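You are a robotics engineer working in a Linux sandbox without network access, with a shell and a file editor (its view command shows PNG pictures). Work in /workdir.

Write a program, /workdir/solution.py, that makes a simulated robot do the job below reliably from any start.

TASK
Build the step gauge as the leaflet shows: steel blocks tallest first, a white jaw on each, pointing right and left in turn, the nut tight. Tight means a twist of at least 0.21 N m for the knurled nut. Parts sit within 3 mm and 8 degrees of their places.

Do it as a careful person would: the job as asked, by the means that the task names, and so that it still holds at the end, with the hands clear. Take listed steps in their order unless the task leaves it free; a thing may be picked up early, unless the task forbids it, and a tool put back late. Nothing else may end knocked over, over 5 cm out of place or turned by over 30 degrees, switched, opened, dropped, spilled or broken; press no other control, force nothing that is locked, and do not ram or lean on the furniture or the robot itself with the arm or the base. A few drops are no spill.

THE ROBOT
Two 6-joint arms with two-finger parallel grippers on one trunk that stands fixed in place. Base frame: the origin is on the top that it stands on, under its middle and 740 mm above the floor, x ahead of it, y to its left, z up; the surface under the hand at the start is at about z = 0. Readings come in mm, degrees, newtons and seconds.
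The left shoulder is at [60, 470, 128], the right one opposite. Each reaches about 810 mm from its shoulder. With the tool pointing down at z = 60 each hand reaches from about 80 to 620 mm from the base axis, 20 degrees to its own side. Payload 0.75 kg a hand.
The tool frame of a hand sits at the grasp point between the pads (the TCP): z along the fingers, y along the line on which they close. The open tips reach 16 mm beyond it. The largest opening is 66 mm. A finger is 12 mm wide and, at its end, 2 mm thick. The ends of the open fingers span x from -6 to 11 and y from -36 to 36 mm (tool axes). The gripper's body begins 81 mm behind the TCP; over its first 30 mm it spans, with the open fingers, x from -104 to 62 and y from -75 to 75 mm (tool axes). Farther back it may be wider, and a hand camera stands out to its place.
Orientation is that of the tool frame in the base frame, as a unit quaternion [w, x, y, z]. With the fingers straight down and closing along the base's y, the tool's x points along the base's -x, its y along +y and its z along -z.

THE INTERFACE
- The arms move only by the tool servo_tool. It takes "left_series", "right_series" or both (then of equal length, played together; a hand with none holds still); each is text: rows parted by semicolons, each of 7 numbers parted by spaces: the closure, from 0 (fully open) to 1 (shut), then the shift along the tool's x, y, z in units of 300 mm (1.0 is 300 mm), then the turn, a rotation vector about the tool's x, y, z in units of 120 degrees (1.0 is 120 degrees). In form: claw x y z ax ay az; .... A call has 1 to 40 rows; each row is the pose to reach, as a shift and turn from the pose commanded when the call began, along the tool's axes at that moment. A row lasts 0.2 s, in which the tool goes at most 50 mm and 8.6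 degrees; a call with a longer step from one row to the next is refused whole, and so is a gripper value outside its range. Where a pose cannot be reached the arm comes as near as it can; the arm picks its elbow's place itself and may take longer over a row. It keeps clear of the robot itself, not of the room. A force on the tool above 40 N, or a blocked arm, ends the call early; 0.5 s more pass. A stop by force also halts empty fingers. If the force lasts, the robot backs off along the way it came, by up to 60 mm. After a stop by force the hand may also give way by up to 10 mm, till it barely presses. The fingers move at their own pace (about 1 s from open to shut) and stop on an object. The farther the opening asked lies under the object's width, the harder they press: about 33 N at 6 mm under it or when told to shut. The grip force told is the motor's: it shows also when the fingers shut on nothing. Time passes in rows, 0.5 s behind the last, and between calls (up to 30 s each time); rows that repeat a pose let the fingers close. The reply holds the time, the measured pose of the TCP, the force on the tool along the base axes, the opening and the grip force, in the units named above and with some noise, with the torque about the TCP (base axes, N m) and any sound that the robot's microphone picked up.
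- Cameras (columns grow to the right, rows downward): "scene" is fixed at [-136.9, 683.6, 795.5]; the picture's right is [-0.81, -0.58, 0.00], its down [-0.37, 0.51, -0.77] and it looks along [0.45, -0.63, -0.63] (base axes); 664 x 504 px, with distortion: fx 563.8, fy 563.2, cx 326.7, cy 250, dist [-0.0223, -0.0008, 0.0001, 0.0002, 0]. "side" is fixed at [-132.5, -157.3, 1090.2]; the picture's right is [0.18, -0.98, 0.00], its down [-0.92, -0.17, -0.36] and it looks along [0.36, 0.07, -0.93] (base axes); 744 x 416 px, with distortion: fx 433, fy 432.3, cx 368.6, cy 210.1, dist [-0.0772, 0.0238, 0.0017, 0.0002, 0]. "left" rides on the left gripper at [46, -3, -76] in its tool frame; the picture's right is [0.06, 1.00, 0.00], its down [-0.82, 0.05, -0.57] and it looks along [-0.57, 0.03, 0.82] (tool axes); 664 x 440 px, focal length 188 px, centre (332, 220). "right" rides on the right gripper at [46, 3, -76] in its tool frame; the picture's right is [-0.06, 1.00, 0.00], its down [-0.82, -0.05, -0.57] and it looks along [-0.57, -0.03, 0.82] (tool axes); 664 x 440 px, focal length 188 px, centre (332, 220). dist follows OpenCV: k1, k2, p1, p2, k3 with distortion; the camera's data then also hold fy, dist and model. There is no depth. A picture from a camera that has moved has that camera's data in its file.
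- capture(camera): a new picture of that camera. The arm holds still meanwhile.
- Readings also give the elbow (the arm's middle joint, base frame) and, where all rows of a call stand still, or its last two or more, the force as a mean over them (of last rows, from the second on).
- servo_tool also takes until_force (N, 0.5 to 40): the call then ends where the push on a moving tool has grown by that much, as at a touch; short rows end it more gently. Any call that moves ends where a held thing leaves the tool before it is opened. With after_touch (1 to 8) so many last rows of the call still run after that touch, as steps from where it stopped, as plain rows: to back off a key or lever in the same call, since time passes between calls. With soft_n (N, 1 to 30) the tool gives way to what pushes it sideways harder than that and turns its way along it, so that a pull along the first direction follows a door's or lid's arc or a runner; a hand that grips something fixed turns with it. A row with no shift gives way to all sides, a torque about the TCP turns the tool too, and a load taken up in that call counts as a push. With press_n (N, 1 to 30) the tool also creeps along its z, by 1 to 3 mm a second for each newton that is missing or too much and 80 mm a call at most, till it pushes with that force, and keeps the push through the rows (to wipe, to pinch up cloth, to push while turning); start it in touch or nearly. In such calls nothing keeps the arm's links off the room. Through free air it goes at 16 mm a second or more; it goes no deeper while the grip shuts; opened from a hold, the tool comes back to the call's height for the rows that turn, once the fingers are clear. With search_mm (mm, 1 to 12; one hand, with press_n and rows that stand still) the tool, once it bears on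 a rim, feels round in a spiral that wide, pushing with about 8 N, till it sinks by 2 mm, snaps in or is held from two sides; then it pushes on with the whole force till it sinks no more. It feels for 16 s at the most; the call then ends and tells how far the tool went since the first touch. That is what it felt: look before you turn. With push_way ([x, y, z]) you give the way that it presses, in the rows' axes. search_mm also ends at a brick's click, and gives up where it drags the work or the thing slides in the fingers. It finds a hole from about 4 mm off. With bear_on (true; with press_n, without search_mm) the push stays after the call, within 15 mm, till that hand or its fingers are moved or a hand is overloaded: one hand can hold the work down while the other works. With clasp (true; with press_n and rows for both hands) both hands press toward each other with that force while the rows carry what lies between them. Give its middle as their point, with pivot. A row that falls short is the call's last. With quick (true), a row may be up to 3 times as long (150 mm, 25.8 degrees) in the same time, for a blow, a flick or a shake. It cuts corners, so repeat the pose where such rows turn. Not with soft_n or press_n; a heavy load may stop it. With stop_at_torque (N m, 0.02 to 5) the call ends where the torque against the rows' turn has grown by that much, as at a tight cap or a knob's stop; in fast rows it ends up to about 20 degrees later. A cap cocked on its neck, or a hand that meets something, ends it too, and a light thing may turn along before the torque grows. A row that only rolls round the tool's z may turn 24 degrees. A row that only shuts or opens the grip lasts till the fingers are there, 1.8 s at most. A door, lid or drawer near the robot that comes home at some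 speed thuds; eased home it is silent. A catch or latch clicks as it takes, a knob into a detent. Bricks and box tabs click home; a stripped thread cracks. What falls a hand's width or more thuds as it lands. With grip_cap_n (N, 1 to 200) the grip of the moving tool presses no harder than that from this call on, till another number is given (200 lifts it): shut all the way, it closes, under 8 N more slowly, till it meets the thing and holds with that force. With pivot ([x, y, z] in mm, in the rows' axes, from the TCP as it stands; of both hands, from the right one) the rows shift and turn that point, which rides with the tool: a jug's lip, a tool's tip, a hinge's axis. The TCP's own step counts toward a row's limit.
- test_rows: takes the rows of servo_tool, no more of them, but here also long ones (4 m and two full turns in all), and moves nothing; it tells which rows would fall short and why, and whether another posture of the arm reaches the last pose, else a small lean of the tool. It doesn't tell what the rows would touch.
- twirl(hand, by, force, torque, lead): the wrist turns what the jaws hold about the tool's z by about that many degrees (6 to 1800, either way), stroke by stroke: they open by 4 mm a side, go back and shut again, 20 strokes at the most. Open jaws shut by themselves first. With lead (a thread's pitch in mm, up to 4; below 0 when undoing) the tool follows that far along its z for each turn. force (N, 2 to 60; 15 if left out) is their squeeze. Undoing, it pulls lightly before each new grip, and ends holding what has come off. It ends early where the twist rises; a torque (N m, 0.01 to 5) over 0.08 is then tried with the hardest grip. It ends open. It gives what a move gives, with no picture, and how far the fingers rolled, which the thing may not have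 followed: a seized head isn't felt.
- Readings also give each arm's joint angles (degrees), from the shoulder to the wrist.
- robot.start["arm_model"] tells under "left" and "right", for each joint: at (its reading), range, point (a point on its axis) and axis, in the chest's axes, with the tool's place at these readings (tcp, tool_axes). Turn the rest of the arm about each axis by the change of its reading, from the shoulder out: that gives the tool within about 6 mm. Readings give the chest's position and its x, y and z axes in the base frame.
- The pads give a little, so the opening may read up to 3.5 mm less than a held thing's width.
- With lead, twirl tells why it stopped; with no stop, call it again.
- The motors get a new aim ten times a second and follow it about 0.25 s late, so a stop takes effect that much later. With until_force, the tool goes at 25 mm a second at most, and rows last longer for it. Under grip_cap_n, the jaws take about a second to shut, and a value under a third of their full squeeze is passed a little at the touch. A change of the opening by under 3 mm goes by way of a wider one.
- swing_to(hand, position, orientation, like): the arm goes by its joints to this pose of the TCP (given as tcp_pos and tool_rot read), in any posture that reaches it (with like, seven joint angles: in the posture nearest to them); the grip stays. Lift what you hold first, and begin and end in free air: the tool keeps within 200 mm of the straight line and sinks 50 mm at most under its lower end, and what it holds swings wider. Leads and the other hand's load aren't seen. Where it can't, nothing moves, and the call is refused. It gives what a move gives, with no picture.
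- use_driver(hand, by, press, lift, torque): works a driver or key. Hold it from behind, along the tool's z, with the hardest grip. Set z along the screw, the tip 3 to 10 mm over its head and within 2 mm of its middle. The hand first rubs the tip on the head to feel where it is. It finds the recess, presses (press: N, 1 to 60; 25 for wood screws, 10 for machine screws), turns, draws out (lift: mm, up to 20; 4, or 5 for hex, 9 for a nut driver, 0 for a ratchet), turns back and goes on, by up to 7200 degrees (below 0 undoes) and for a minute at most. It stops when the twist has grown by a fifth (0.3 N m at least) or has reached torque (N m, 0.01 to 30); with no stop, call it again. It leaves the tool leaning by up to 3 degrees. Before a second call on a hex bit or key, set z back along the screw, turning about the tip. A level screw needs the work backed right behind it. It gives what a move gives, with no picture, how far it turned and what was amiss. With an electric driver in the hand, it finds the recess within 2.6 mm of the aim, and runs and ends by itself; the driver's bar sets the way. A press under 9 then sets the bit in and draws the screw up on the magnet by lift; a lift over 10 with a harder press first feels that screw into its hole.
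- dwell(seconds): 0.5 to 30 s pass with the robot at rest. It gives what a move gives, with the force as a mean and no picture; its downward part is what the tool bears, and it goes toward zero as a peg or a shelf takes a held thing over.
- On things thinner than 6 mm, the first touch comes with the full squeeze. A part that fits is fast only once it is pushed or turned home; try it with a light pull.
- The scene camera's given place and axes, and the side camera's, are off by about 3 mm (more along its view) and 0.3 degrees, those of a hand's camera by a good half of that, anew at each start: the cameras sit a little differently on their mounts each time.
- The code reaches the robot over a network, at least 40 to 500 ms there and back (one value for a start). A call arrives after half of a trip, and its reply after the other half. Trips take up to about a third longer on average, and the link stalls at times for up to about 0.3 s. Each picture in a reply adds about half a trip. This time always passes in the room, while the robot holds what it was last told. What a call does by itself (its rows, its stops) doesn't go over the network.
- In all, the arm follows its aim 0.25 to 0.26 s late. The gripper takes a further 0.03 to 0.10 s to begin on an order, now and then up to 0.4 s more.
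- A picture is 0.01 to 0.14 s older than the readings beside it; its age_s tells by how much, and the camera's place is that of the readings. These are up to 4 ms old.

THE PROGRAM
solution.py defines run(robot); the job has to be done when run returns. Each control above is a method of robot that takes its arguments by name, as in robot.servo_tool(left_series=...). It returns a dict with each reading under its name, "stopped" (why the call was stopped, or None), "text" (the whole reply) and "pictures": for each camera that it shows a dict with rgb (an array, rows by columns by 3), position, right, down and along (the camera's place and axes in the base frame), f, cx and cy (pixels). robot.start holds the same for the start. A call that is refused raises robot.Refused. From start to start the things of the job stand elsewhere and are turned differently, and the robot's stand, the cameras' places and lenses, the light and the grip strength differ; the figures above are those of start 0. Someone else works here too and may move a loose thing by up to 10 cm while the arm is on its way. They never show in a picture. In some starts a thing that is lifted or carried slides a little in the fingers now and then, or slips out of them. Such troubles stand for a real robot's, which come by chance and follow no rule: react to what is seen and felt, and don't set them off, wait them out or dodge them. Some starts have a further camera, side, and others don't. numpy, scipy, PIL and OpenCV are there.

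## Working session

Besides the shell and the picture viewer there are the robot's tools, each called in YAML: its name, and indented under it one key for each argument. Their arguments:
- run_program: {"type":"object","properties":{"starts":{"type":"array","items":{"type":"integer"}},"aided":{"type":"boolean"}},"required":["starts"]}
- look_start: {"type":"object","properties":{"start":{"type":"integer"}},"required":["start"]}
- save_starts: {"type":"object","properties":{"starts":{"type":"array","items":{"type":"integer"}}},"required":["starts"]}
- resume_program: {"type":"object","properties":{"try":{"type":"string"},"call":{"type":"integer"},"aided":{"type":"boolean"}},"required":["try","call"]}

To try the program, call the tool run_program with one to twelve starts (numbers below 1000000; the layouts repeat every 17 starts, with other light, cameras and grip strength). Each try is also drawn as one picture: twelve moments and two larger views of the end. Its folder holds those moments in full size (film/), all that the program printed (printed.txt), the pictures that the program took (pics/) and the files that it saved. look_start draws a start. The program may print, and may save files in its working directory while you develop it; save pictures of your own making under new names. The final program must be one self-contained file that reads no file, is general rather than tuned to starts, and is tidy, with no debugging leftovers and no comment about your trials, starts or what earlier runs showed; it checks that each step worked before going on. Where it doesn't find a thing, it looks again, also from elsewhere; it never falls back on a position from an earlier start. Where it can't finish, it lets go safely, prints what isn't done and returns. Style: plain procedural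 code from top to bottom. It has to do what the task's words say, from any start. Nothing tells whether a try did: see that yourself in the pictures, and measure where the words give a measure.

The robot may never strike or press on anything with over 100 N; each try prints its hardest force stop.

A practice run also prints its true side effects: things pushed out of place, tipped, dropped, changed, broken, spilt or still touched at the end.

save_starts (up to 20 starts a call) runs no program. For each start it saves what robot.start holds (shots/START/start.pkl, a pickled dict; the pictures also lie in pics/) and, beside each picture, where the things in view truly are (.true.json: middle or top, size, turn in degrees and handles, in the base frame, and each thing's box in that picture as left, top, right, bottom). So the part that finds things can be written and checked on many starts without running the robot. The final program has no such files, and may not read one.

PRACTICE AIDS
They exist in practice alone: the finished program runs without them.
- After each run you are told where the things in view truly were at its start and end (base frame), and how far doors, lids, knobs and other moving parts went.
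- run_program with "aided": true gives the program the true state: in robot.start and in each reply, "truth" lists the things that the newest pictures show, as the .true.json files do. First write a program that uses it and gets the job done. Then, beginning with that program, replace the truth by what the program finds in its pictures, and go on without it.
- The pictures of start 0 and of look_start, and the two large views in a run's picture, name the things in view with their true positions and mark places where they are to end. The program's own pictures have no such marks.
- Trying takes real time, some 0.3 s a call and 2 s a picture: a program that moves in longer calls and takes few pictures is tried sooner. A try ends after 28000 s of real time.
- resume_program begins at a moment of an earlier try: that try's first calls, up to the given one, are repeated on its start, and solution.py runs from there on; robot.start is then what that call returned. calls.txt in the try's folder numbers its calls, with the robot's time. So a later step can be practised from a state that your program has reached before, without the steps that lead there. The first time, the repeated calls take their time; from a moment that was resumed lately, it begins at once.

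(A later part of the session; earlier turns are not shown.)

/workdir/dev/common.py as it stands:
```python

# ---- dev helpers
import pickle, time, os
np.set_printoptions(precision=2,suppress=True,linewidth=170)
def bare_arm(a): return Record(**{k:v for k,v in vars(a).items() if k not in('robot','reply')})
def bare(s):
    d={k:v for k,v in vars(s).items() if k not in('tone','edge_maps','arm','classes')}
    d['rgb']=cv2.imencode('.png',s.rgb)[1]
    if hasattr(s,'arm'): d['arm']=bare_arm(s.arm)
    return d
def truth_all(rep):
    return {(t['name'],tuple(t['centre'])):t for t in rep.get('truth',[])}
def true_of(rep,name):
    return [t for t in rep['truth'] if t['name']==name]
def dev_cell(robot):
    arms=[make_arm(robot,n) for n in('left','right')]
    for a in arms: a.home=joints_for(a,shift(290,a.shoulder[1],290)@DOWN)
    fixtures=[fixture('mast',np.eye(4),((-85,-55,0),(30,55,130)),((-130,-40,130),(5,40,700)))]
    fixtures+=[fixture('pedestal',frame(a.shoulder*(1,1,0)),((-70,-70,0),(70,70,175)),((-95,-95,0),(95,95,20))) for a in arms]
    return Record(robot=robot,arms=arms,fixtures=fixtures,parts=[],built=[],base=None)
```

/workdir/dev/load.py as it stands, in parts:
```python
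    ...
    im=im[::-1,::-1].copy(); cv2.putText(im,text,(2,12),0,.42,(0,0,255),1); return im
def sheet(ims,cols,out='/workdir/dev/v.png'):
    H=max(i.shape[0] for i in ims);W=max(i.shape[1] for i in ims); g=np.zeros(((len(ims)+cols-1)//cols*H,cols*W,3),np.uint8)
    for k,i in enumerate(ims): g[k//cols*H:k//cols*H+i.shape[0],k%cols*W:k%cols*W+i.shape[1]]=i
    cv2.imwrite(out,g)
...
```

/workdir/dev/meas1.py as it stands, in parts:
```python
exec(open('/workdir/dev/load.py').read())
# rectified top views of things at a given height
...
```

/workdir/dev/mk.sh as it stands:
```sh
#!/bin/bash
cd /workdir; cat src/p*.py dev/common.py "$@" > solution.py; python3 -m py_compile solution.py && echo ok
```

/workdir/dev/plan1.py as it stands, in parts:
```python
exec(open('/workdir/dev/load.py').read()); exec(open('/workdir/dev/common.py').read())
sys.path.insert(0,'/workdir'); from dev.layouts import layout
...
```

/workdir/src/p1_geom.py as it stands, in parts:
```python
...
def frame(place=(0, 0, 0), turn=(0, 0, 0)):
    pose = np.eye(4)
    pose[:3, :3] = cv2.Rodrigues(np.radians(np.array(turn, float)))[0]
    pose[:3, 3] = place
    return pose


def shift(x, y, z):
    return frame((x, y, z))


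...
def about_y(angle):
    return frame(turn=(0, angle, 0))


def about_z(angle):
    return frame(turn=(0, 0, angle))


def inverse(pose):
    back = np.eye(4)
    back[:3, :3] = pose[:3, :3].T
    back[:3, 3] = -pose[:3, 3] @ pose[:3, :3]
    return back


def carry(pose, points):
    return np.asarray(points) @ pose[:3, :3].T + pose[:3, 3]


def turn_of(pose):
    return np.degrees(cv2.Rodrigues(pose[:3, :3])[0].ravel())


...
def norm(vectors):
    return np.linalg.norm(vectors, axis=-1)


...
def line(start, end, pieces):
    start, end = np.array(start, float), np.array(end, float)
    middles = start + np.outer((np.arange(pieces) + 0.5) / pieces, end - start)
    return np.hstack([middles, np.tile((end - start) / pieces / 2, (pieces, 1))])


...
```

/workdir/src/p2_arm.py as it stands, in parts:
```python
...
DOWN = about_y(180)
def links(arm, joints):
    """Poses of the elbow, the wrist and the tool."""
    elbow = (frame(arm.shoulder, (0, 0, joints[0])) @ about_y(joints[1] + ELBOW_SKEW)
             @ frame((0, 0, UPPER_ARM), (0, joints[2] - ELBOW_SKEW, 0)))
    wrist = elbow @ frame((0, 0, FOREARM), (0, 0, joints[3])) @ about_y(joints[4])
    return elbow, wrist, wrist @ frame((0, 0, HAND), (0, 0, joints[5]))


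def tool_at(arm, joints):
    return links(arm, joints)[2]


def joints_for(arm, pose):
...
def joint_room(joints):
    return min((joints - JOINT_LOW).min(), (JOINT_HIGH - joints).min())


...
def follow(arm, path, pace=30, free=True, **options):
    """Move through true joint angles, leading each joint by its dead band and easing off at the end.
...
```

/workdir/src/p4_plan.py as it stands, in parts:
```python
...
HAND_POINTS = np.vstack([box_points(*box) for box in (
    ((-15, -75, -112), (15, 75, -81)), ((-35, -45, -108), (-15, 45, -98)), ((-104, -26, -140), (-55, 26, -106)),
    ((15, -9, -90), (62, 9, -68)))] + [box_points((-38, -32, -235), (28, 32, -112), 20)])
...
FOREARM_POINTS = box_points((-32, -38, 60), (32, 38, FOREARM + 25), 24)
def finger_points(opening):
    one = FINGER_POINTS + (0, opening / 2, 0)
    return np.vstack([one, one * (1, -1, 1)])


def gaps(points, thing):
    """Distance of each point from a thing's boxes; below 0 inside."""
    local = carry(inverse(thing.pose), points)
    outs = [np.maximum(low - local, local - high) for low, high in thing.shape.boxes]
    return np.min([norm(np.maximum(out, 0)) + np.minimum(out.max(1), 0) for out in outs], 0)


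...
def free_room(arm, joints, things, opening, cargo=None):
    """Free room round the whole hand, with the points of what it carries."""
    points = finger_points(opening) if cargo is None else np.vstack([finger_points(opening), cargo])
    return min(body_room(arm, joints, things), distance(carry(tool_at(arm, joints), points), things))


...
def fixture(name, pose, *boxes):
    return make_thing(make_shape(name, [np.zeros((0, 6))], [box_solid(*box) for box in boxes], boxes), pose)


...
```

run_program:
  starts: [18,19,20,22,23,24,25,28]
  aided: true

```text
start 18: the program ran to its end; ended at 310 s after 118 calls; force stops 0; side effects: none; picture: runs/009_start18/film.png
truly, at the start (base frame, mm): step gauge base middle [192.0, 52.0, 78.0], turned -148.0 degrees; thirty millimetre block middle [410.0, 155.0, 27.0], turned -130.0 degrees; ceramic jaw middle [200.0, -163.0, 5.0], turned -15.0 degrees; twenty-four millimetre block middle [252.0, 280.0, 12.0], turned -98.0 degrees; ceramic jaw middle [291.0, -75.0, 5.0], turned -12.0 degrees; eighteen millimetre block middle [401.0, 231.0, 21.0], turned 116.0 degrees; ceramic jaw middle [379.0, -64.0, 5.0], turned 158.0 degrees; twelve millimetre block middle [253.0, 152.0, 6.0], turned 43.0 degrees; ceramic jaw middle [451.0, -138.0, 16.0], turned 116.0 degrees; knurled nut middle [433.0, -291.0, 9.0], turned -15.0 degrees; jaw board middle [356.0, -177.0, 8.0], turned -94.0 degrees; block board middle [367.0, 226.0, 6.0], turned -93.0 degrees; step gauge leaflet middle [605.0, 17.0, 133.0], turned -87.0 degrees
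truly, at the end (base frame, mm): step gauge base middle [192.0, 52.0, 78.0], turned -148.0 degrees; thirty millimetre block middle [410.0, 155.0, 27.0], turned -130.0 degrees; ceramic jaw middle [200.0, -163.0, 5.0], turned -15.0 degrees; twenty-four millimetre block middle [252.0, 280.0, 12.0], turned -98.0 degrees; ceramic jaw middle [291.0, -75.0, 5.0], turned -12.0 degrees; eighteen millimetre block middle [401.0, 231.0, 21.0], turned 116.0 degrees; ceramic jaw middle [379.0, -64.0, 5.0], turned 158.0 degrees; twelve millimetre block middle [253.0, 152.0, 6.0], turned 43.0 degrees; ceramic jaw middle [451.0, -138.0, 16.0], turned 116.0 degrees; knurled nut middle [433.0, -291.0, 9.0], turned -15.0 degrees; block board middle [367.0, 226.0, 6.0], turned -93.0 degrees; jaw board middle [356.0, -177.0, 8.0], turned -94.0 degrees
layout 1
scores [0.79 0.77 0.79 0.69 0.73 0.83 0.71 0.63 0.83 0.7 ] misses [0.56 1.43 1.13 1.42 2.85 4.08 1.17 0.67 2.36 1.08] base [-1.91  0.16] -0.3036931977352169
[-1.17  0.14 -0.04  3.16  0.4   1.48] [-0.26 -0.11 -0.48] [0.06 0.56 0.34 0.11 0.09 0.17]
[ 0.17 -0.01  0.04 -1.64  1.53 -1.79] [-0.1  -0.06 -0.78] [0.11 0.58 0.36 0.02 0.07 0.1 ]
cpu 22.083596156
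cpu 27.991144707

start 19: the program ran to its end; ended at 362 s after 111 calls; force stops 0; side effects: none; picture: runs/009_start19/film.png
truly, at the start (base frame, mm): step gauge base middle [236.0, 18.0, 78.0], turned 22.0 degrees; thirty millimetre block middle [327.0, 240.0, 27.0], turned -78.0 degrees; ceramic jaw middle [131.0, -238.0, 17.0], turned 30.0 degrees; twenty-four millimetre block middle [141.0, 309.0, 12.0], turned -129.0 degrees; ceramic jaw middle [159.0, -101.0, 9.0], turned -117.0 degrees; eighteen millimetre block middle [328.0, 306.0, 21.0], turned 59.0 degrees; ceramic jaw middle [268.0, -158.0, 18.0], turned -155.0 degrees; twelve millimetre block middle [92.0, 148.0, 6.0], turned -174.0 degrees; ceramic jaw middle [400.0, -237.0, 5.0], turned 125.0 degrees; knurled nut middle [26.0, -229.0, 9.0], turned -179.0 degrees; step gauge leaflet middle [534.0, 42.0, 133.0], turned -101.0 degrees; jaw board middle [170.0, -189.0, 8.0], turned -83.0 degrees; block board middle [284.0, 263.0, 6.0], turned -72.0 degrees
truly, at the end (base frame, mm): step gauge base middle [236.0, 18.0, 78.0], turned 22.0 degrees; thirty millimetre block middle [327.0, 240.0, 27.0], turned -78.0 degrees; ceramic jaw middle [131.0, -238.0, 17.0], turned 30.0 degrees; twenty-four millimetre block middle [141.0, 309.0, 12.0], turned -129.0 degrees; ceramic jaw middle [159.0, -101.0, 9.0], turned -117.0 degrees; eighteen millimetre block middle [328.0, 306.0, 21.0], turned 59.0 degrees; ceramic jaw middle [268.0, -158.0, 18.0], turned -155.0 degrees; twelve millimetre block middle [92.0, 148.0, 6.0], turned -174.0 degrees; ceramic jaw middle [400.0, -237.0, 5.0], turned 125.0 degrees; knurled nut middle [26.0, -229.0, 9.0], turned -179.0 degrees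; block board middle [284.0, 263.0, 6.0], turned -72.0 degrees; jaw board middle [170.0, -189.0, 8.0], turned -83.0 degrees
layout 2
scores [0.78 0.82 0.78 0.82 0.8  0.91 0.89 0.85 0.9  0.81] misses [1.92 2.18 1.72 1.54 1.95 4.57 1.75 1.76 4.11 0.93] base [-2.93 -0.29] -1.0601341525386287
[ 0.27 -0.56  0.72 -1.47 -0.64 -0.5 ] [ 0.11  0.42 -1.05] [0.07 0.51 0.28 0.13 0.11 0.13]
[-1.58 -0.76  0.18  2.32  3.58  2.27] [ 0.36 -0.07 -0.53] [0.12 0.59 0.33 0.02 0.1  0.09]
cpu 22.001291258000002
cpu 27.41620781

start 20: the program ran to its end; ended at 335 s after 120 calls; force stops 0; side effects: none; picture: runs/009_start20/film.png
truly, at the start (base frame, mm): step gauge base middle [112.0, 134.0, 78.0], turned -97.0 degrees; thirty millimetre block middle [365.0, 212.0, 15.0], turned 91.0 degrees; ceramic jaw middle [205.0, -49.0, 15.0], turned 93.0 degrees; twenty-four millimetre block middle [315.0, 371.0, 24.0], turned -66.0 degrees; ceramic jaw middle [295.0, -23.0, 16.0], turned -120.0 degrees; eighteen millimetre block middle [322.0, 316.0, 21.0], turned -2.0 degrees; ceramic jaw middle [325.0, -152.0, 9.0], turned -27.0 degrees; twelve millimetre block middle [421.0, 234.0, 6.0], turned 120.0 degrees; ceramic jaw middle [376.0, -30.0, 14.0], turned -144.0 degrees; knurled nut middle [203.0, -276.0, 9.0], turned -39.0 degrees; jaw board middle [309.0, -72.0, 8.0], turned -101.0 degrees; block board middle [334.0, 364.0, 6.0], turned -117.0 degrees; step gauge leaflet middle [621.0, 65.0, 133.0], turned -80.0 degrees
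truly, at the end (base frame, mm): step gauge base middle [112.0, 134.0, 78.0], turned -97.0 degrees; thirty millimetre block middle [365.0, 212.0, 15.0], turned 91.0 degrees; ceramic jaw middle [205.0, -49.0, 15.0], turned 93.0 degrees; twenty-four millimetre block middle [315.0, 371.0, 24.0], turned -66.0 degrees; ceramic jaw middle [298.0, -21.0, 16.0], turned -123.0 degrees; eighteen millimetre block middle [322.0, 316.0, 21.0], turned -2.0 degrees; ceramic jaw middle [324.0, -154.0, 9.0], turned -28.0 degrees; twelve millimetre block middle [421.0, 234.0, 6.0], turned 120.0 degrees; ceramic jaw middle [376.0, -30.0, 14.0], turned -144.0 degrees; knurled nut middle [203.0, -276.0, 9.0], turned -39.0 degrees; block board middle [334.0, 364.0, 6.0], turned -117.0 degrees
layout 3
scores [0.68 0.77 0.68 0.74 0.66 0.84 0.86 0.75 0.84 0.84] misses [4.77 3.77 2.59 1.9  5.46 1.24 2.24 1.48 2.29 3.53] base [ 2.15 -0.33] 0.02390826991689655
[-1.16  0.06  0.12  1.85 -1.5   2.44] [-0.74  0.16 -2.96] [0.05 0.62 0.34 0.05 0.08 0.03]
[-0.65 -0.84  0.75  1.06 -0.13  3.34] [ 0.71  0.09 -0.83] [0.17 0.65 0.45 0.13 0.15 0.07]
cpu 21.993005339
cpu 27.276089448

start 22: the program ran to its end; ended at 351 s after 116 calls; force stops 0; side effects: none; picture: runs/009_start22/film.png
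truly, at the start (base frame, mm): step gauge base middle [265.0, 110.0, 78.0], turned 96.0 degrees; thirty millimetre block middle [434.0, 304.0, 12.0], turned -174.0 degrees; ceramic jaw middle [189.0, -52.0, 9.0], turned 154.0 degrees; twenty-four millimetre block middle [203.0, 313.0, 12.0], turned 8.0 degrees; ceramic jaw middle [260.0, -28.0, 5.0], turned -80.0 degrees; eighteen millimetre block middle [302.0, 389.0, 21.0], turned -97.0 degrees; ceramic jaw middle [366.0, -74.0, 14.0], turned -66.0 degrees; twelve millimetre block middle [195.0, 260.0, 6.0], turned 144.0 degrees; ceramic jaw middle [388.0, -208.0, 10.0], turned 125.0 degrees; knurled nut middle [153.0, -149.0, 9.0], turned 129.0 degrees; jaw board middle [300.0, -130.0, 8.0], turned -90.0 degrees; step gauge leaflet middle [551.0, 69.0, 133.0], turned -90.0 degrees; block board middle [322.0, 345.0, 6.0], turned -83.0 degrees
truly, at the end (base frame, mm): step gauge base middle [265.0, 110.0, 78.0], turned 96.0 degrees; thirty millimetre block middle [434.0, 304.0, 12.0], turned -174.0 degrees; ceramic jaw middle [140.0, 32.0, 5.0], turned 151.0 degrees; twenty-four millimetre block middle [203.0, 313.0, 12.0], turned 8.0 degrees; ceramic jaw middle [260.0, -28.0, 5.0], turned -80.0 degrees; eighteen millimetre block middle [302.0, 389.0, 21.0], turned -97.0 degrees; ceramic jaw middle [366.0, -74.0, 14.0], turned -66.0 degrees; twelve millimetre block middle [195.0, 260.0, 6.0], turned 144.0 degrees; ceramic jaw middle [388.0, -208.0, 10.0], turned 125.0 degrees; knurled nut middle [153.0, -149.0, 9.0], turned 129.0 degrees; block board middle [322.0, 345.0, 6.0], turned -83.0 degrees; jaw board middle [300.0, -130.0, 8.0], turned -90.0 degrees
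layout 5
scores [0.85 0.86 0.79 0.79 0.84 0.78 0.74 0.82 0.73 0.87] misses [1.16 3.26 1.63 1.53 1.47 4.92 1.58 1.48 1.88 1.53] base [1.28 3.21] -0.33051242386153135
[-0.22  0.06  0.45  2.1   0.37  1.1 ] [ 0.07 -0.34 -1.04] [0.16 0.49 0.4  0.08 0.16 0.18]
[-0.2  -0.82  0.34  2.11 -1.78  2.2 ] [ 0.81 -0.13 -0.48] [0.11 0.53 0.27 0.02 0.12 0.08]
cpu 23.006109603
cpu 29.123835274

start 23: the program ran to its end; ended at 387 s after 128 calls; force stops 0; side effects: none; picture: runs/009_start23/film.png
truly, at the start (base frame, mm): step gauge base middle [211.0, -17.0, 78.0], turned -59.0 degrees; thirty millimetre block middle [315.0, 135.0, 15.0], turned 133.0 degrees; ceramic jaw middle [271.0, -231.0, 17.0], turned 161.0 degrees; twenty-four millimetre block middle [151.0, 203.0, 24.0], turned -131.0 degrees; ceramic jaw middle [349.0, -149.0, 5.0], turned 155.0 degrees; eighteen millimetre block middle [410.0, 318.0, 9.0], turned 114.0 degrees; ceramic jaw middle [409.0, -264.0, 20.0], turned -50.0 degrees; twelve millimetre block middle [213.0, 202.0, 18.0], turned 155.0 degrees; ceramic jaw middle [444.0, -141.0, 5.0], turned 174.0 degrees; knurled nut middle [113.0, -157.0, 9.0], turned -87.0 degrees; jaw board middle [350.0, -230.0, 8.0], turned -90.0 degrees; block board middle [223.0, 184.0, 6.0], turned -58.0 degrees; step gauge leaflet middle [611.0, 12.0, 133.0], turned -96.0 degrees
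truly, at the end (base frame, mm): step gauge base middle [211.0, -17.0, 78.0], turned -59.0 degrees; thirty millimetre block middle [315.0, 135.0, 15.0], turned 133.0 degrees; ceramic jaw middle [271.0, -231.0, 17.0], turned 161.0 degrees; twenty-four millimetre block middle [151.0, 203.0, 24.0], turned -131.0 degrees; ceramic jaw middle [349.0, -149.0, 5.0], turned 155.0 degrees; eighteen millimetre block middle [410.0, 318.0, 9.0], turned 114.0 degrees; ceramic jaw middle [409.0, -264.0, 20.0], turned -50.0 degrees; twelve millimetre block middle [213.0, 202.0, 18.0], turned 155.0 degrees; ceramic jaw middle [444.0, -141.0, 5.0], turned 174.0 degrees; knurled nut middle [113.0, -157.0, 9.0], turned -87.0 degrees; jaw board middle [350.0, -230.0, 8.0], turned -90.0 degrees; block board middle [223.0, 184.0, 6.0], turned -58.0 degrees
layout 6
scores [0.8  0.74 0.8  0.77 0.76 0.8  0.82 0.81 0.85 0.83] misses [1.44 1.47 0.84 0.99 1.69 3.58 1.29 1.19 1.33 2.22] base [4.76 1.34] 0.3499746237717718
[-1.13  0.22  0.28  4.3  -1.06  1.28] [-0.49 -0.35  0.01] [0.14 0.49 0.26 0.02 0.14 0.03]
[ 1.14  0.15 -0.48 -1.8  -1.93  1.85] [ 0.18 -0.02 -0.64] [0.1  0.69 0.45 0.08 0.13 0.15]
cpu 20.749008608
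cpu 26.774871282000003

start 24: the program ran to its end; ended at 320 s after 113 calls; force stops 0; side effects: none; picture: runs/009_start24/film.png
truly, at the start (base frame, mm): step gauge base middle [274.0, 139.0, 78.0], turned 77.0 degrees; thirty millimetre block middle [347.0, 286.0, 27.0], turned 127.0 degrees; ceramic jaw middle [176.0, -110.0, 14.0], turned -170.0 degrees; twenty-four millimetre block middle [183.0, 378.0, 12.0], turned 82.0 degrees; ceramic jaw middle [261.0, -36.0, 5.0], turned -122.0 degrees; eighteen millimetre block middle [304.0, 434.0, 9.0], turned 1.0 degrees; ceramic jaw middle [357.0, -34.0, 5.0], turned 21.0 degrees; twelve millimetre block middle [65.0, 240.0, 6.0], turned -65.0 degrees; ceramic jaw middle [395.0, -131.0, 13.0], turned -11.0 degrees; knurled nut middle [349.0, -232.0, 9.0], turned -145.0 degrees; jaw board middle [300.0, -130.0, 8.0], turned -90.0 degrees; step gauge leaflet middle [550.0, 153.0, 133.0], turned -85.0 degrees; block board middle [288.0, 330.0, 6.0], turned -92.0 degrees
truly, at the end (base frame, mm): step gauge base middle [274.0, 139.0, 78.0], turned 77.0 degrees; thirty millimetre block middle [347.0, 286.0, 27.0], turned 127.0 degrees; ceramic jaw middle [176.0, -110.0, 14.0], turned -170.0 degrees; twenty-four millimetre block middle [183.0, 378.0, 12.0], turned 82.0 degrees; ceramic jaw middle [261.0, -36.0, 5.0], turned -122.0 degrees; eighteen millimetre block middle [304.0, 434.0, 9.0], turned 1.0 degrees; ceramic jaw middle [357.0, -34.0, 5.0], turned 21.0 degrees; twelve millimetre block middle [65.0, 240.0, 6.0], turned -65.0 degrees; ceramic jaw middle [395.0, -131.0, 13.0], turned -11.0 degrees; knurled nut middle [349.0, -232.0, 9.0], turned -145.0 degrees; block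 board middle [288.0, 330.0, 6.0], turned -92.0 degrees; jaw board middle [300.0, -130.0, 8.0], turned -90.0 degrees
layout 7
scores [0.81 0.82 0.66 0.74 0.79 0.78 0.76 0.84 0.82 0.74] misses [0.78 2.06 3.01 3.53 3.12 1.75 3.08 1.73 4.12 2.39] base [-3.8  -0.12] -0.25097783869952167
[ 0.77 -0.33  0.28 -1.34  1.68 -1.98] [ 0.37  0.17 -2.67] [0.13 0.58 0.32 0.08 0.1  0.05]
[ 1.2  -0.17 -0.16 -2.8   0.73  2.94] [-0.02 -0.17 -0.02] [0.17 0.7  0.18 0.02 0.02 0.09]
cpu 21.454842512
cpu 27.604813945

start 25: the program crashed; ended at 163 s after 54 calls; force stops 0; side effects: none; picture: runs/009_start25/film.png
truly, at the start (base frame, mm): step gauge base middle [149.0, 83.0, 78.0], turned -60.0 degrees; thirty millimetre block middle [333.0, 261.0, 15.0], turned -121.0 degrees; ceramic jaw middle [140.0, -237.0, 15.0], turned 58.0 degrees; twenty-four millimetre block middle [205.0, 415.0, 24.0], turned 85.0 degrees; ceramic jaw middle [263.0, -250.0, 5.0], turned 55.0 degrees; eighteen millimetre block middle [289.0, 350.0, 12.0], turned 166.0 degrees; ceramic jaw middle [294.0, -41.0, 5.0], turned 12.0 degrees; twelve millimetre block middle [280.0, 190.0, 6.0], turned 55.0 degrees; ceramic jaw middle [375.0, -51.0, 5.0], turned 87.0 degrees; knurled nut middle [223.0, -287.0, 9.0], turned -139.0 degrees; jaw board middle [229.0, -172.0, 8.0], turned -62.0 degrees; step gauge leaflet middle [543.0, 130.0, 133.0], turned -94.0 degrees; block board middle [195.0, 352.0, 6.0], turned -90.0 degrees
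truly, at the end (base frame, mm): step gauge base middle [149.0, 83.0, 78.0], turned -60.0 degrees; thirty millimetre block middle [333.0, 261.0, 15.0], turned -121.0 degrees; ceramic jaw middle [140.0, -237.0, 15.0], turned 58.0 degrees; twenty-four millimetre block middle [205.0, 415.0, 24.0], turned 85.0 degrees; ceramic jaw middle [263.0, -250.0, 5.0], turned 55.0 degrees; eighteen millimetre block middle [289.0, 350.0, 12.0], turned 166.0 degrees; ceramic jaw middle [294.0, -41.0, 5.0], turned 12.0 degrees; twelve millimetre block middle [280.0, 190.0, 6.0], turned 55.0 degrees; ceramic jaw middle [375.0, -51.0, 5.0], turned 87.0 degrees; knurled nut middle [223.0, -287.0, 9.0], turned -139.0 degrees; jaw board middle [229.0, -172.0, 8.0], turned -62.0 degrees; block board middle [195.0, 352.0, 6.0], turned -90.0 degrees
layout 8
scores [0.85 0.77 0.86 0.85 0.84 0.85 0.77 0.79 0.87 0.81] misses [1.54 1.56 2.06 1.97 2.06 1.34 2.29 1.04 2.1  1.62] base [ 1.24 -1.43] 0.22793127905135455
[ 1.09 -0.19  0.3  -2.88 -0.42 -3.3 ] [ 0.96 -0.08 -2.82] [0.07 0.52 0.22 0.02 0.06 0.04]
[-0.18 -0.34  0.23 -0.36  0.45 -0.38] [ 0.37  0.17 -1.33] [0.06 0.72 0.24 0.03 0.02 0.13]
cpu 21.131731306000002
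Traceback (most recent call last):
  File "solution.py", line 945, in run
    go(cell,a,p); shots.append(bare(look(a)))
    ~~^^^^^^^^^^
  File "solution.py", line 633, in go
    travel(arm, goal, obstacles(cell))
    ~~~~~~^^^^^^^^^^^^^^^^^^^^^^^^^^^^
  File "solution.py", line 610, in travel
    raise Trouble(f"the {arm.name} arm was stopped on its way")
<run_path>.Trouble: the right arm was stopped on its way

start 28: the program ran to its end; ended at 300 s after 107 calls; force stops 0; side effects: none; picture: runs/009_start28/film.png
truly, at the start (base frame, mm): step gauge base middle [217.0, 40.0, 78.0], turned 54.0 degrees; thirty millimetre block middle [485.0, 253.0, 12.0], turned -140.0 degrees; ceramic jaw middle [212.0, -155.0, 5.0], turned -42.0 degrees; twenty-four millimetre block middle [245.0, 310.0, 12.0], turned 24.0 degrees; ceramic jaw middle [313.0, -234.0, 13.0], turned -122.0 degrees; eighteen millimetre block middle [466.0, 351.0, 15.0], turned 92.0 degrees; ceramic jaw middle [424.0, -214.0, 15.0], turned 162.0 degrees; twelve millimetre block middle [301.0, 205.0, 6.0], turned 75.0 degrees; ceramic jaw middle [448.0, -82.0, 5.0], turned -27.0 degrees; knurled nut middle [341.0, -319.0, 9.0], turned 150.0 degrees; jaw board middle [359.0, -170.0, 8.0], turned -85.0 degrees; step gauge leaflet middle [627.0, 39.0, 133.0], turned -90.0 degrees; block board middle [381.0, 349.0, 6.0], turned -78.0 degrees
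truly, at the end (base frame, mm): step gauge base middle [217.0, 40.0, 78.0], turned 54.0 degrees; thirty millimetre block middle [485.0, 253.0, 12.0], turned -140.0 degrees; ceramic jaw middle [212.0, -155.0, 5.0], turned -42.0 degrees; twenty-four millimetre block middle [245.0, 310.0, 12.0], turned 24.0 degrees; ceramic jaw middle [313.0, -234.0, 13.0], turned -122.0 degrees; eighteen millimetre block middle [466.0, 351.0, 15.0], turned 92.0 degrees; ceramic jaw middle [424.0, -214.0, 15.0], turned 162.0 degrees; twelve millimetre block middle [301.0, 205.0, 6.0], turned 75.0 degrees; ceramic jaw middle [448.0, -82.0, 5.0], turned -27.0 degrees; knurled nut middle [341.0, -319.0, 9.0], turned 150.0 degrees; block board middle [381.0, 349.0, 6.0], turned -78.0 degrees; jaw board middle [359.0, -170.0, 8.0], turned -85.0 degrees
layout 11
scores [0.83 0.73 0.79 0.78 0.76 0.83 0.85 0.83 0.87 0.83] misses [1.66 1.04 1.12 1.74 1.99 2.33 2.33 1.54 6.58 1.17] base [-0.64 -1.28] 0.175415727682295
[-0.54 -0.09  0.52  1.33 -1.03 -1.62] [ 0.21 -0.31 -1.19] [0.15 0.62 0.4  0.02 0.03 0.24]
[-0.33 -0.43  0.22 -0.48  1.18 -2.93] [-0.07  0.17 -0.58] [0.12 0.62 0.33 0.08 0.1  0.15]
cpu 21.28067409
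cpu 27.02868562
```

```bash
cd /workdir && tail -4 runs/009_start25/calls.txt | cut -c1-900; head -c 600 runs/009_start25/calls.txt
```

```text
51 150.2 s capture
52 157.7 s servo_tool
53 157.9 s capture
54 162.5 s servo_tool
1 3.2 s servo_tool
2 11.7 s servo_tool
3 14.2 s servo_tool
4 18.6 s servo_tool
5 18.8 s capture
6 19.0 s capture
7 28.0 s servo_tool
8 30.3 s servo_tool
9 31.8 s servo_tool
10 33.2 s servo_tool
11 33.4 s capture
12 39.6 s servo_tool
13 39.7 s capture
14 44.7 s servo_tool
15 46.2 s servo_tool
16 46.4 s capture
17 48.9 s servo_tool
18 56.6 s servo_tool
19 56.7 s capture
20 62.7 s servo_tool
21 64.2 s servo_tool
22 64.3 s capture
23 75.0 s servo_tool
24 76.7 s servo_tool
25 78.2 s servo_tool
26 83.7 s servo_tool
27 85.8 s servo_tool
28 87.2 s servo_tool
29 87.4 s capture
30 93.1 s servo_tool
31 9
```

View /workdir/runs/009_start25/film.png

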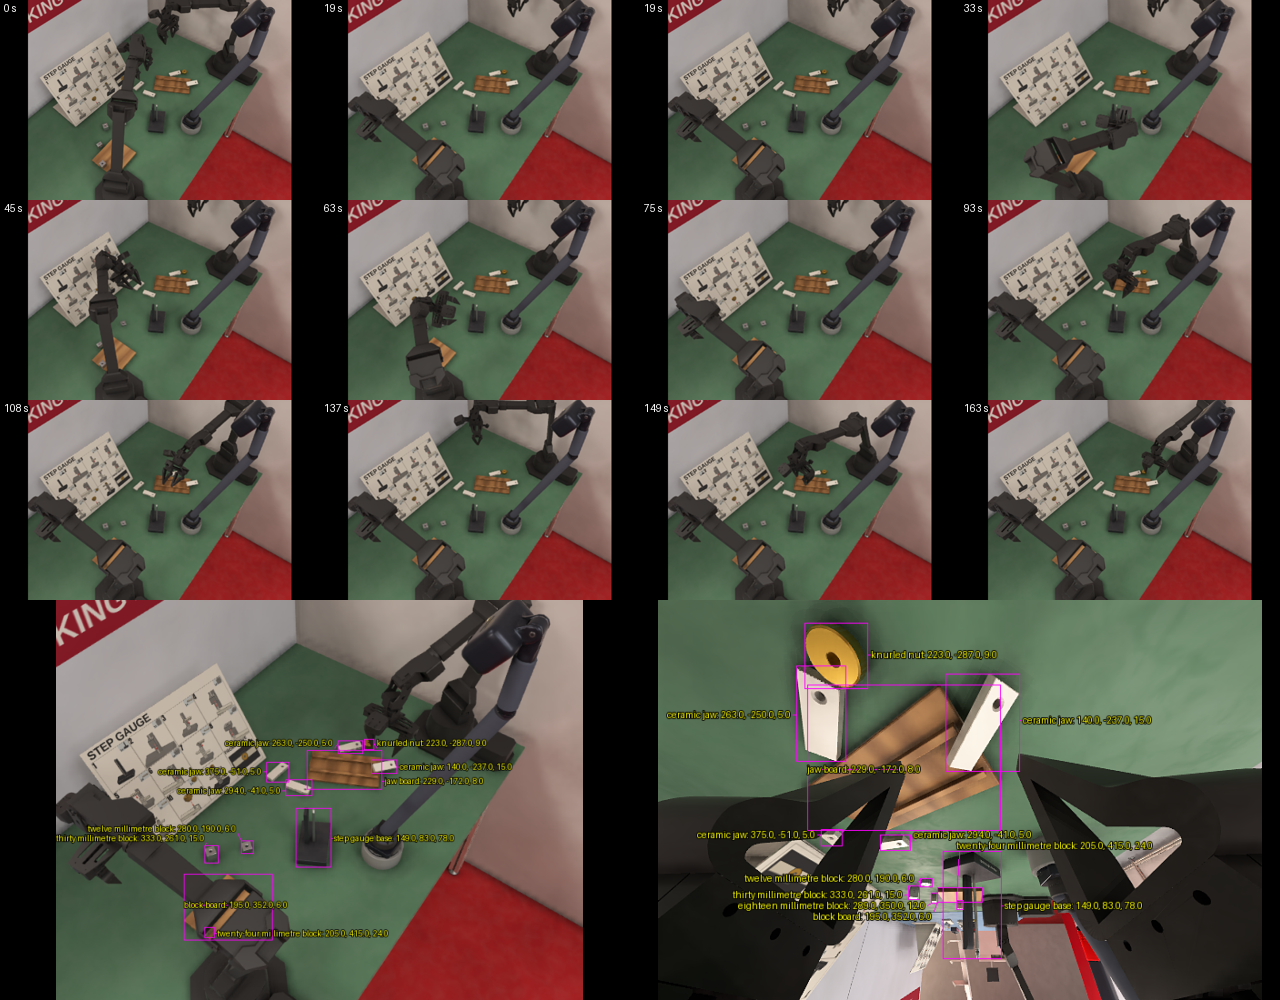

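```bash
cd /workdir && cat > dev/t_self.py <<'E'
def run(robot):
    cell=dev_cell(robot); arm=cell.arms[1]
    for a in cell.arms:
        follow(a,[joints_for(a,shift(0,0,max(0,290-a.read_pose[2,3]))@a.read_pose)]); follow(a,[a.home])
    rng=np.random.default_rng(0); out=[]
    def test(q):
        rows=[]; mid=q.copy(); mid[1:5]=arm.read[1:5]; 
        P=tool_at(arm,q); up=joints_for(arm,shift(0,0,100)@P)
        for j in [(arm.read+mid)/2,mid,(mid+up)/2,up,q]:
            s=inverse(arm.read_pose)@tool_at(arm,j); rows.append(' '.join('%.4f'%v for v in [0,*(s[:3,3]/300),*(turn_of(s)/120)]))
        try: return robot.test_rows(right_series=';'.join(rows))['text']
        except robot.Refused as e: return 'REF '+str(e)
    while len(out)<700:
        if len(out)<450:
            a=rng.uniform(10,100); r=rng.uniform(90,330); p=arm.shoulder*(1,1,0)+r*np.array([np.cos(np.radians(a)),np.sin(np.radians(a)),0])
        else: p=np.array([rng.uniform(-80,150),rng.uniform(-220,100),0])
        p[2]=rng.uniform(10,220)
        P=frame(p,(0,0,rng.uniform(0,360)))@about_y(rng.uniform(0,50))@about_z(rng.uniform(0,360))@DOWN
        q=joints_for(arm,P)
        if joint_room(q)<2 or norm(tool_at(arm,q)[:3,3]-p)>1: continue
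        if not -25<free_room(arm,q,cell.fixtures,66)<110: continue
        out.append((q,test(q)))
    pickle.dump(out,open('self.pkl','wb'))
    for q,t in [o for o in out if 'every row' not in o[1]][:4]: print(q.round(),t[:400])
E
dev/mk.sh dev/t_self.py
```

```text
ok
```

run_program:
  starts: [0]
  aided: true

```text
start 0: the program ran to its end; ended at 160 s after 704 calls; force stops 0; side effects: none; picture: runs/010_start0/film.png
truly, at the start (base frame, mm): step gauge base middle [249.0, -37.0, 78.0], turned -7.0 degrees; thirty millimetre block middle [367.0, 75.0, 27.0], turned 154.0 degrees; ceramic jaw middle [173.0, -325.0, 5.0], turned -32.0 degrees; twenty-four millimetre block middle [158.0, 200.0, 12.0], turned -124.0 degrees; ceramic jaw middle [215.0, -188.0, 21.0], turned 85.0 degrees; eighteen millimetre block middle [368.0, 168.0, 21.0], turned 152.0 degrees; ceramic jaw middle [379.0, -325.0, 5.0], turned -138.0 degrees; twelve millimetre block middle [125.0, 5.0, 6.0], turned -142.0 degrees; ceramic jaw middle [357.0, -179.0, 17.0], turned -26.0 degrees; knurled nut middle [246.0, -401.0, 9.0], turned -143.0 degrees; jaw board middle [256.0, -177.0, 8.0], turned -84.0 degrees; block board middle [353.0, 146.0, 6.0], turned -83.0 degrees
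truly, at the end (base frame, mm): step gauge base middle [249.0, -37.0, 78.0], turned -7.0 degrees; thirty millimetre block middle [367.0, 75.0, 27.0], turned 154.0 degrees; ceramic jaw middle [173.0, -325.0, 5.0], turned -32.0 degrees; twenty-four millimetre block middle [158.0, 200.0, 12.0], turned -124.0 degrees; ceramic jaw middle [215.0, -188.0, 21.0], turned 85.0 degrees; eighteen millimetre block middle [368.0, 168.0, 21.0], turned 152.0 degrees; ceramic jaw middle [379.0, -325.0, 5.0], turned -138.0 degrees; twelve millimetre block middle [125.0, 5.0, 6.0], turned -142.0 degrees; ceramic jaw middle [357.0, -179.0, 17.0], turned -26.0 degrees; knurled nut middle [246.0, -401.0, 9.0], turned -143.0 degrees; jaw board middle [256.0, -177.0, 8.0], turned -84.0 degrees; block board middle [353.0, 146.0, 6.0], turned -83.0 degrees
[  50.  -31.  146.   12.   66. -140.] right hand would fall short: row 2, 3, 4, 5 (row 2: joint 6 at its end (1 is at the shoulder); short by 16.0 mm and 41.0 degrees; another posture of the arm reaches the last pose)
[ 58.  -7. 113.  23. 110.  11.] right hand would fall short: row 4 (row 4: joint 5 at its end (1 is at the shoulder); short by 5.0 mm and 3.0 degrees; another posture of the arm reaches the last pose)
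[ 142.  -30.  148.  -41.   80. -110.] right hand would fall short: row 2, 3, 4, 5 (row 2: joint 6 at its end (1 is at the shoulder); short by 68.0 mm and 59.0 degrees; another posture of the arm reaches the last pose)
[116.  12. 109. -24.  97. -62.] right hand would fall short: row 4, 5 (row 4: joint 6 at its end (1 is at the shoulder); short by 18.0 mm and 122.0 degrees; another posture of the arm reaches the last pose)
```

```bash
cd /workdir && cat > dev/self1.py <<'E'
exec(open('/workdir/dev/load.py').read()); exec(open('/workdir/dev/common.py').read())
import re,collections
out=pickle.load(open('runs/010_start0/self.pkl','rb'))
st=pickle.load(open(f'shots/0/start.pkl','rb')); cell=dev_cell(Record(start=st)); arm=cell.arms[1]
C=collections.Counter(re.sub(r'[\d\.]+','#',re.sub(r'row [\d, ]+\(','(',t))[:150] for q,t in out)
for k,v in C.most_common(): print(v,k)
E
python3 dev/self1.py
```

```text
523 every row is in reach
144 right hand would fall short: (row #: joint # at its end (# is at the shoulder); short by # mm and # degrees; another posture of the arm reaches the la
24 right hand would fall short: (row #: the arm would meet the robot's body; short by # mm and # degrees; no clear posture reaches the last pose from her
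4 right hand would fall short: (row #: the arm is stretched; short by # mm and # degrees; another posture of the arm reaches the last pose)
3 right hand would fall short: (row #: the arm would meet the robot's body; short by # mm and # degrees; another posture of the arm reaches the last pos
2 right hand would fall short: (row #: joint # at its end (# is at the shoulder); short by # mm and # degrees; no clear posture reaches the last pose fr
```

```bash
cd /workdir && cat >> dev/self1.py <<'E'
R=[]
for q,t in out:
    if 'every' in t or 'body' in t:
        el,wr,tool=links(arm,q); pts=np.vstack([carry(tool,HAND_POINTS),carry(tool,finger_points(66))])
        up=frame(arm.shoulder,(0,0,q[0]))@about_y(q[1])
        ua=fixture('u',up,((-25,-30,0),(25,30,300)))
        loc=carry(inverse(frame(arm.shoulder*(1,1,0),(0,0,q[0]))),pts)
        g=[gaps(pts,f).min() for f in (cell.fixtures[0],cell.fixtures[2],ua)]; gf=gaps(carry(el,FOREARM_POINTS),cell.fixtures[0]).min()
        k=np.hypot(*loc[:,:2].T).argmin()
        R.append(('body' in t,*g,gf,*loc[k],t[28:45],q,tool[:3,3]))
for r in sorted([r for r in R if r[0]],key=lambda r:min(r[1:3])): print(np.array(r[1:8]).round(),r[8],r[9].round(),r[10].round())
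print('ok')
for r in sorted([r for r in R if not r[0]],key=lambda r:min(r[1:3]))[:22]: print(np.array(r[1:8]).round(),r[8],r[9].round(),r[10].round())
E
python3 dev/self1.py | tail -50
```

```text
[-24. 267. 265.  48. 344. -33. 136.]  row 4, 5 (row 4: [ 82.  27. 110.  86.  28.  32.] [37. 48. 16.]
[274. -22.  42. 306.  40.   7. 183.]  row 5 (row 5: th [ 54. -45. 151.   2.  75.  80.] [ 121. -372.  101.]
[-20. 421. 292. -18. 493.  23. 199.]  row 4, 5 (row 4: [94. 38. 54. 14. 76.  1.] [-30.  98. 128.]
[311. -20.  32. 395.  47.  37. 159.]  row 5 (row 5: th [ 10. -29. 153.  20.  80.  -2.] [ 127. -391.   77.]
[-19. 268. 288.  15. 350.  -1. 105.]  row 5 (row 5: th [90. 27. 95. -4. 67. 93.] [ 71. -59.  14.]
[-19. 245. 268.  67. 313.  27. 200.]  row 5 (row 5: th [ 83.  11. 103.  27.  47. 151.] [ 49.  -3. 116.]
[307. -17.  49. 297.  53. -31.  31.]  row 5 (row 5: th [ 41.  -5. 150. -14.  71. 108.] [ 157. -444.   28.]
[-16. 233. 267.  37. 308.  79. 103.]  row 5 (row 5: th [ 86.  21. 109.  50.  74. -36.] [ -62. -106.   63.]
[-16. 164. 218. 104. 258.   8. 198.]  row 4 (row 4: th [116.   9. 129. -88.  23. -23.] [-59. -54.  54.]
[331. -15.  22. 342.   1.  -1. 201.]  row 5 (row 5: th [113. -63. 153. -38. 111. 159.] [ 170. -434.  172.]
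[263. -15.  48. 321.  56. -17.  61.]  row 5 (row 5: th [ 35.  -8. 147.  -9.  81. -64.] [ 152. -442.   55.]
[-14. 241. 250.  25. 309.  15. 199.]  row 5 (row 5: th [ 89.  17. 100.  24.  63. 151.] [ -4. -47.  76.]
[-13. 238. 269.  28. 323.  14. 112.]  row 5 (row 5: th [89. 27. 97. 13. 83. -7.] [  26. -121.   28.]
[289.  -8.  39. 364.  45.  -2. 199.]  row 5 (row 5: th [ 30. -48. 153.  -5.  67. -74.] [ 186. -415.  101.]
[203.  -7.  45. 268.  63.  14. 151.]  row 5 (row 5: th [ 92. -42. 150.  -8.  78. -27.] [  84. -362.   99.]
[ -6. 316. 285.  83. 407. -20. 161.]  row 4, 5 (row 4: [78. 36. 94. 62. 55. 11.] [25. 45. 13.]
[ -4. 317. 275.  30. 395. -60. 165.]  row 5 (row 5: th [ 88.  35.  81. -13.  66. 144.] [114.  15.  16.]
[173.  -4.  47. 175.  56. -39.  85.]  row 5 (row 5: th [113.  -9. 145. -16.  87. 111.] [  77. -364.   77.]
[209.  -2.  61. 227.  77.   6.  32.]  row 5 (row 5: th [  61.   -9.  148.    4.   69. -109.] [ 103. -363.   30.]
[262.   3.  79. 317.  99.  18.  62.]  row 5 (row 5: th [  38.  -13.  143.   11.   78. -135.] [ 142. -360.   67.]
[263.   3.  80. 356. 104.  19. 124.]  row 5 (row 5: th [ 26.  -6. 146.  18.  65. -97.] [ 165. -359.   25.]
[186.   4.  58. 259.  78. -18. 144.]  row 5 (row 5: th [ 80. -38. 153.   4.  66. -35.] [  70. -335.   78.]
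[368.  11.  70. 401.  83.  43.  44.]  row 5 (row 5: th [  2.  -7. 146.   5.  75. 136.] [ 170. -448.   41.]
[229.  12.  46. 259.  29. -27. 242.]  row 5 (row 5: th [ 92. -39. 150.  -7.  73. 157.] [  80. -345.   94.]
[312.  20.  76. 346.  97. -16. 150.]  row 5 (row 5: th [ 33. -28. 145.  -2.  73.  54.] [ 187. -395.   88.]
[218.  22.  95. 250. 103.  16.  57.]  row 5 (row 5: th [ 53.  -5. 140.  -4.  81. -21.] [ 148. -373.   58.]
[193.  35.  72. 186.  72. -21. 220.]  row 5 (row 5: th [ 87. -19. 144.  -5.  80. 159.] [  83. -346.   79.]
ok
[348. -25.  30. 395.  20.  33. 242.]  [  9. -53. 149.   9.  85. 115.] [ 148. -423.  128.]
[-23. 232. 271.  -7. 342. -46.  41.]  [117.  36.  82. -17.  97. -45.] [ -59. -106.   41.]
[261. -21.  21. 360.  16.   8. 192.]  [  32.  -52.  154.   30.   91. -147.] [  55. -354.  132.]
[276. -21.  48. 306.  39. -26. 234.]  [  55.  -47.  143.    2.   90. -124.] [ 113. -382.  149.]
[314. -21.  43. 382.  41.  15. 212.]  [ 22. -46. 151.  12.  74.  73.] [ 156. -389.  105.]
[-19. 238. 263. -21. 316. -58. 116.]  [ 97.  25. 102. -30.  73.  88.] [111. -94.  25.]
[-19. 189. 247.  58. 272.  39.  79.]  [ 82.  20. 115.  29.  69. -41.] [  13. -153.   11.]
[-18. 303. 287.  -4. 355.  13. 301.]  [93. 12. 80. 11. 81. 97.] [  1. -28. 203.]
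[-17. 271. 248.  -4. 334. -74. 277.]  [ 93.  17.  79. -31. 107.  51.] [141. -98. 209.]
[-16. 184. 222. 100. 240.  25. 267.]  [ 96.  -3. 126.  19.  15. 156.] [ -1. -43. 121.]
[-16. 352. 288.   6. 417. -43. 258.]  [91. 25. 71.  2. 84. 42.] [ 44.   9. 147.]
[228. -16.  20. 257.  43.  32. 138.]  [ 57. -22. 141.  16. 102.  34.] [  57. -377.  137.]
[269. -16.  39. 349.  21.   4. 246.]  [ 38. -54. 147.  14.  86. -93.] [ 107. -371.  144.]
[-15. 228. 261.  48. 307.   7. 119.]  [ 94.   8. 118.  13.  43. -10.] [  5. -87.  46.]
[-14. 365. 289.  39. 432. -32. 242.]  [87. 30. 84. 28. 44. -3.] [24. 88. 62.]
[252. -14.  46. 325.  25.   7. 225.]  [ 90. -57. 148.  -4.  87.  23.] [  75. -380.  140.]
[-13. 252. 255. -13. 316. -32. 227.]  [ 94.  15.  97. -10.  63. 158.] [ 63. -34.  96.]
[316. -13.  61. 332.  54. -16. 225.]  [ 40. -40. 142. -10.  93.  -4.] [ 155. -434.  145.]
[-12. 319. 274.  53. 380.   8. 251.]  [ 85.  18.  80.  21.  57. 149.] [ 45.  67. 183.]
[309. -11.  59. 363.  53.  16. 226.]  [ 30. -41. 142.  10.  85.  74.] [ 147. -380.  138.]
[-10. 202. 224.   6. 274. -18. 264.]  [ 96.   9.  97. -26. 104. 122.] [ 111. -161.  179.]
[-10. 256. 276.  43. 314.  -6. 275.]  [ 87.   5.  95.  -6.  74. -75.] [102. -69. 173.]
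```

```bash
cd /workdir && cat >> dev/self1.py <<'E'
print('=====')
im=np.full((800,1200,3),255,np.uint8)
for q,t in out:
    if 'every' in t or 'body' in t:
        el,wr,tool=links(arm,q); F=inverse(frame(arm.shoulder*(1,1,0),(0,0,q[0])))
        a,b=carry(F@tool,[(0,0,15),(0,0,-200)])
        if np.hypot(*a[:2])>230: continue
        col=(0,0,255) if 'body' in t else (0,160,0)
        f=lambda p:(int(np.hypot(*p[:2])*3),int(790-p[2]*2.2))
        m=a+(b-a)*0.45
        cv2.line(im,f(a),f(m),col,1); cv2.circle(im,f(a),3,col,-1)
        if 'body' in t: cv2.putText(im,re.search(r'short by ([\d\.]+)',t).group(1)[:-2]+'/%d'%q[5],f(a),0,.4,col,1)
for r in range(0,400,50): cv2.putText(im,str(r),(r*3,798),0,.4,(0,0,0),1); cv2.putText(im,str(r),(0,int(790-r*2.2)),0,.4,(0,0,0),1)
cv2.imwrite('dev/v.png',im[150:,:900])
E
python3 dev/self1.py | tail -1
```

```text
=====
```

View /workdir/dev/v.png

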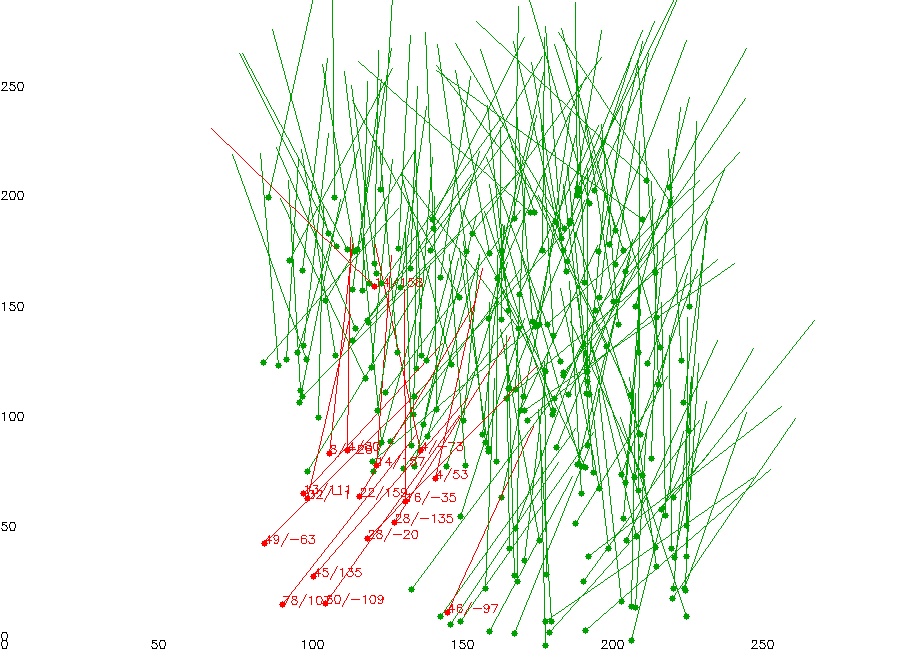

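```bash
cd /workdir && cat > dev/self2.py <<'E'
exec(open('/workdir/dev/load.py').read()); exec(open('/workdir/dev/common.py').read())
import re
out=pickle.load(open('runs/010_start0/self.pkl','rb'))
st=pickle.load(open(f'shots/0/start.pkl','rb')); cell=dev_cell(Record(start=st)); arm=cell.arms[1]
A=[];B=[]
for q,t in out:
    if 'every' in t or 'body' in t:
        el,wr,tool=links(arm,q); pts=np.vstack([carry(tool,HAND_POINTS),carry(tool,finger_points(66))])
        (A if norm(tool[:2,3]-arm.shoulder[:2])<260 else B).append(('body' in t,pts,q))
def cyl(p,c,R,H): 
    o=np.stack([np.hypot(*(p[:,:2]-c).T)-R,p[:,2]-H],1); return (norm(np.maximum(o,0))+np.minimum(o.max(1),0)).min()
res=[]
for R in range(90,135,5):
  for H in range(40,110,10):
    for R2,H2 in((20,200),(35,200),(45,200),(55,160),(65,140)):
        g=np.array([min(cyl(p,arm.shoulder[:2],R,H),cyl(p,arm.shoulder[:2],R2,H2)) for f,p,q in A]); f=np.array([a[0] for a in A])
        res.append(((g[f]>0).sum()*3+(g[~f]<0).sum(),(g[f]>0).sum(),(g[~f]<0).sum(),R,H,R2,H2,g[f].max().round(),g[~f].min().round()))
for r in sorted(res)[:6]: print(*r)
res=[]
for cx in(-45,-35,-25,-15):
 for R in range(40,90,5):
  for H in range(40,200,20):
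    for R2 in(10,20,30):
        g=np.array([min(cyl(p,(cx,0),R,H),cyl(p,(cx-25,0),R2,700)) for f,p,q in B]); f=np.array([a[0] for a in B])
        res.append(((g[f]>0).sum()*3+(g[~f]<0).sum(),(g[f]>0).sum(),(g[~f]<0).sum(),cx,R,H,R2,g[f].max().round(),g[~f].min().round()))
for r in sorted(res)[:6]: print(*r)
E
OMP_NUM_THREADS=1 python3 dev/self2.py
```

```text
7 0 7 115 90 20 200 -3.0 -3.0
9 0 9 115 90 35 200 -3.0 -16.0
10 3 1 115 80 20 200 6.0 -2.0
11 0 11 115 90 45 200 -3.0 -21.0
11 1 8 115 90 55 160 3.0 -3.0
11 1 8 115 90 65 140 14.0 -9.0
9 1 6 -25 55 120 10 27.0 -14.0
9 1 6 -25 55 120 20 17.0 -14.0
9 2 3 -35 55 120 10 35.0 -23.0
9 2 3 -35 55 120 20 25.0 -23.0
10 1 7 -35 65 120 10 27.0 -26.0
10 1 7 -35 65 120 20 25.0 -26.0
```

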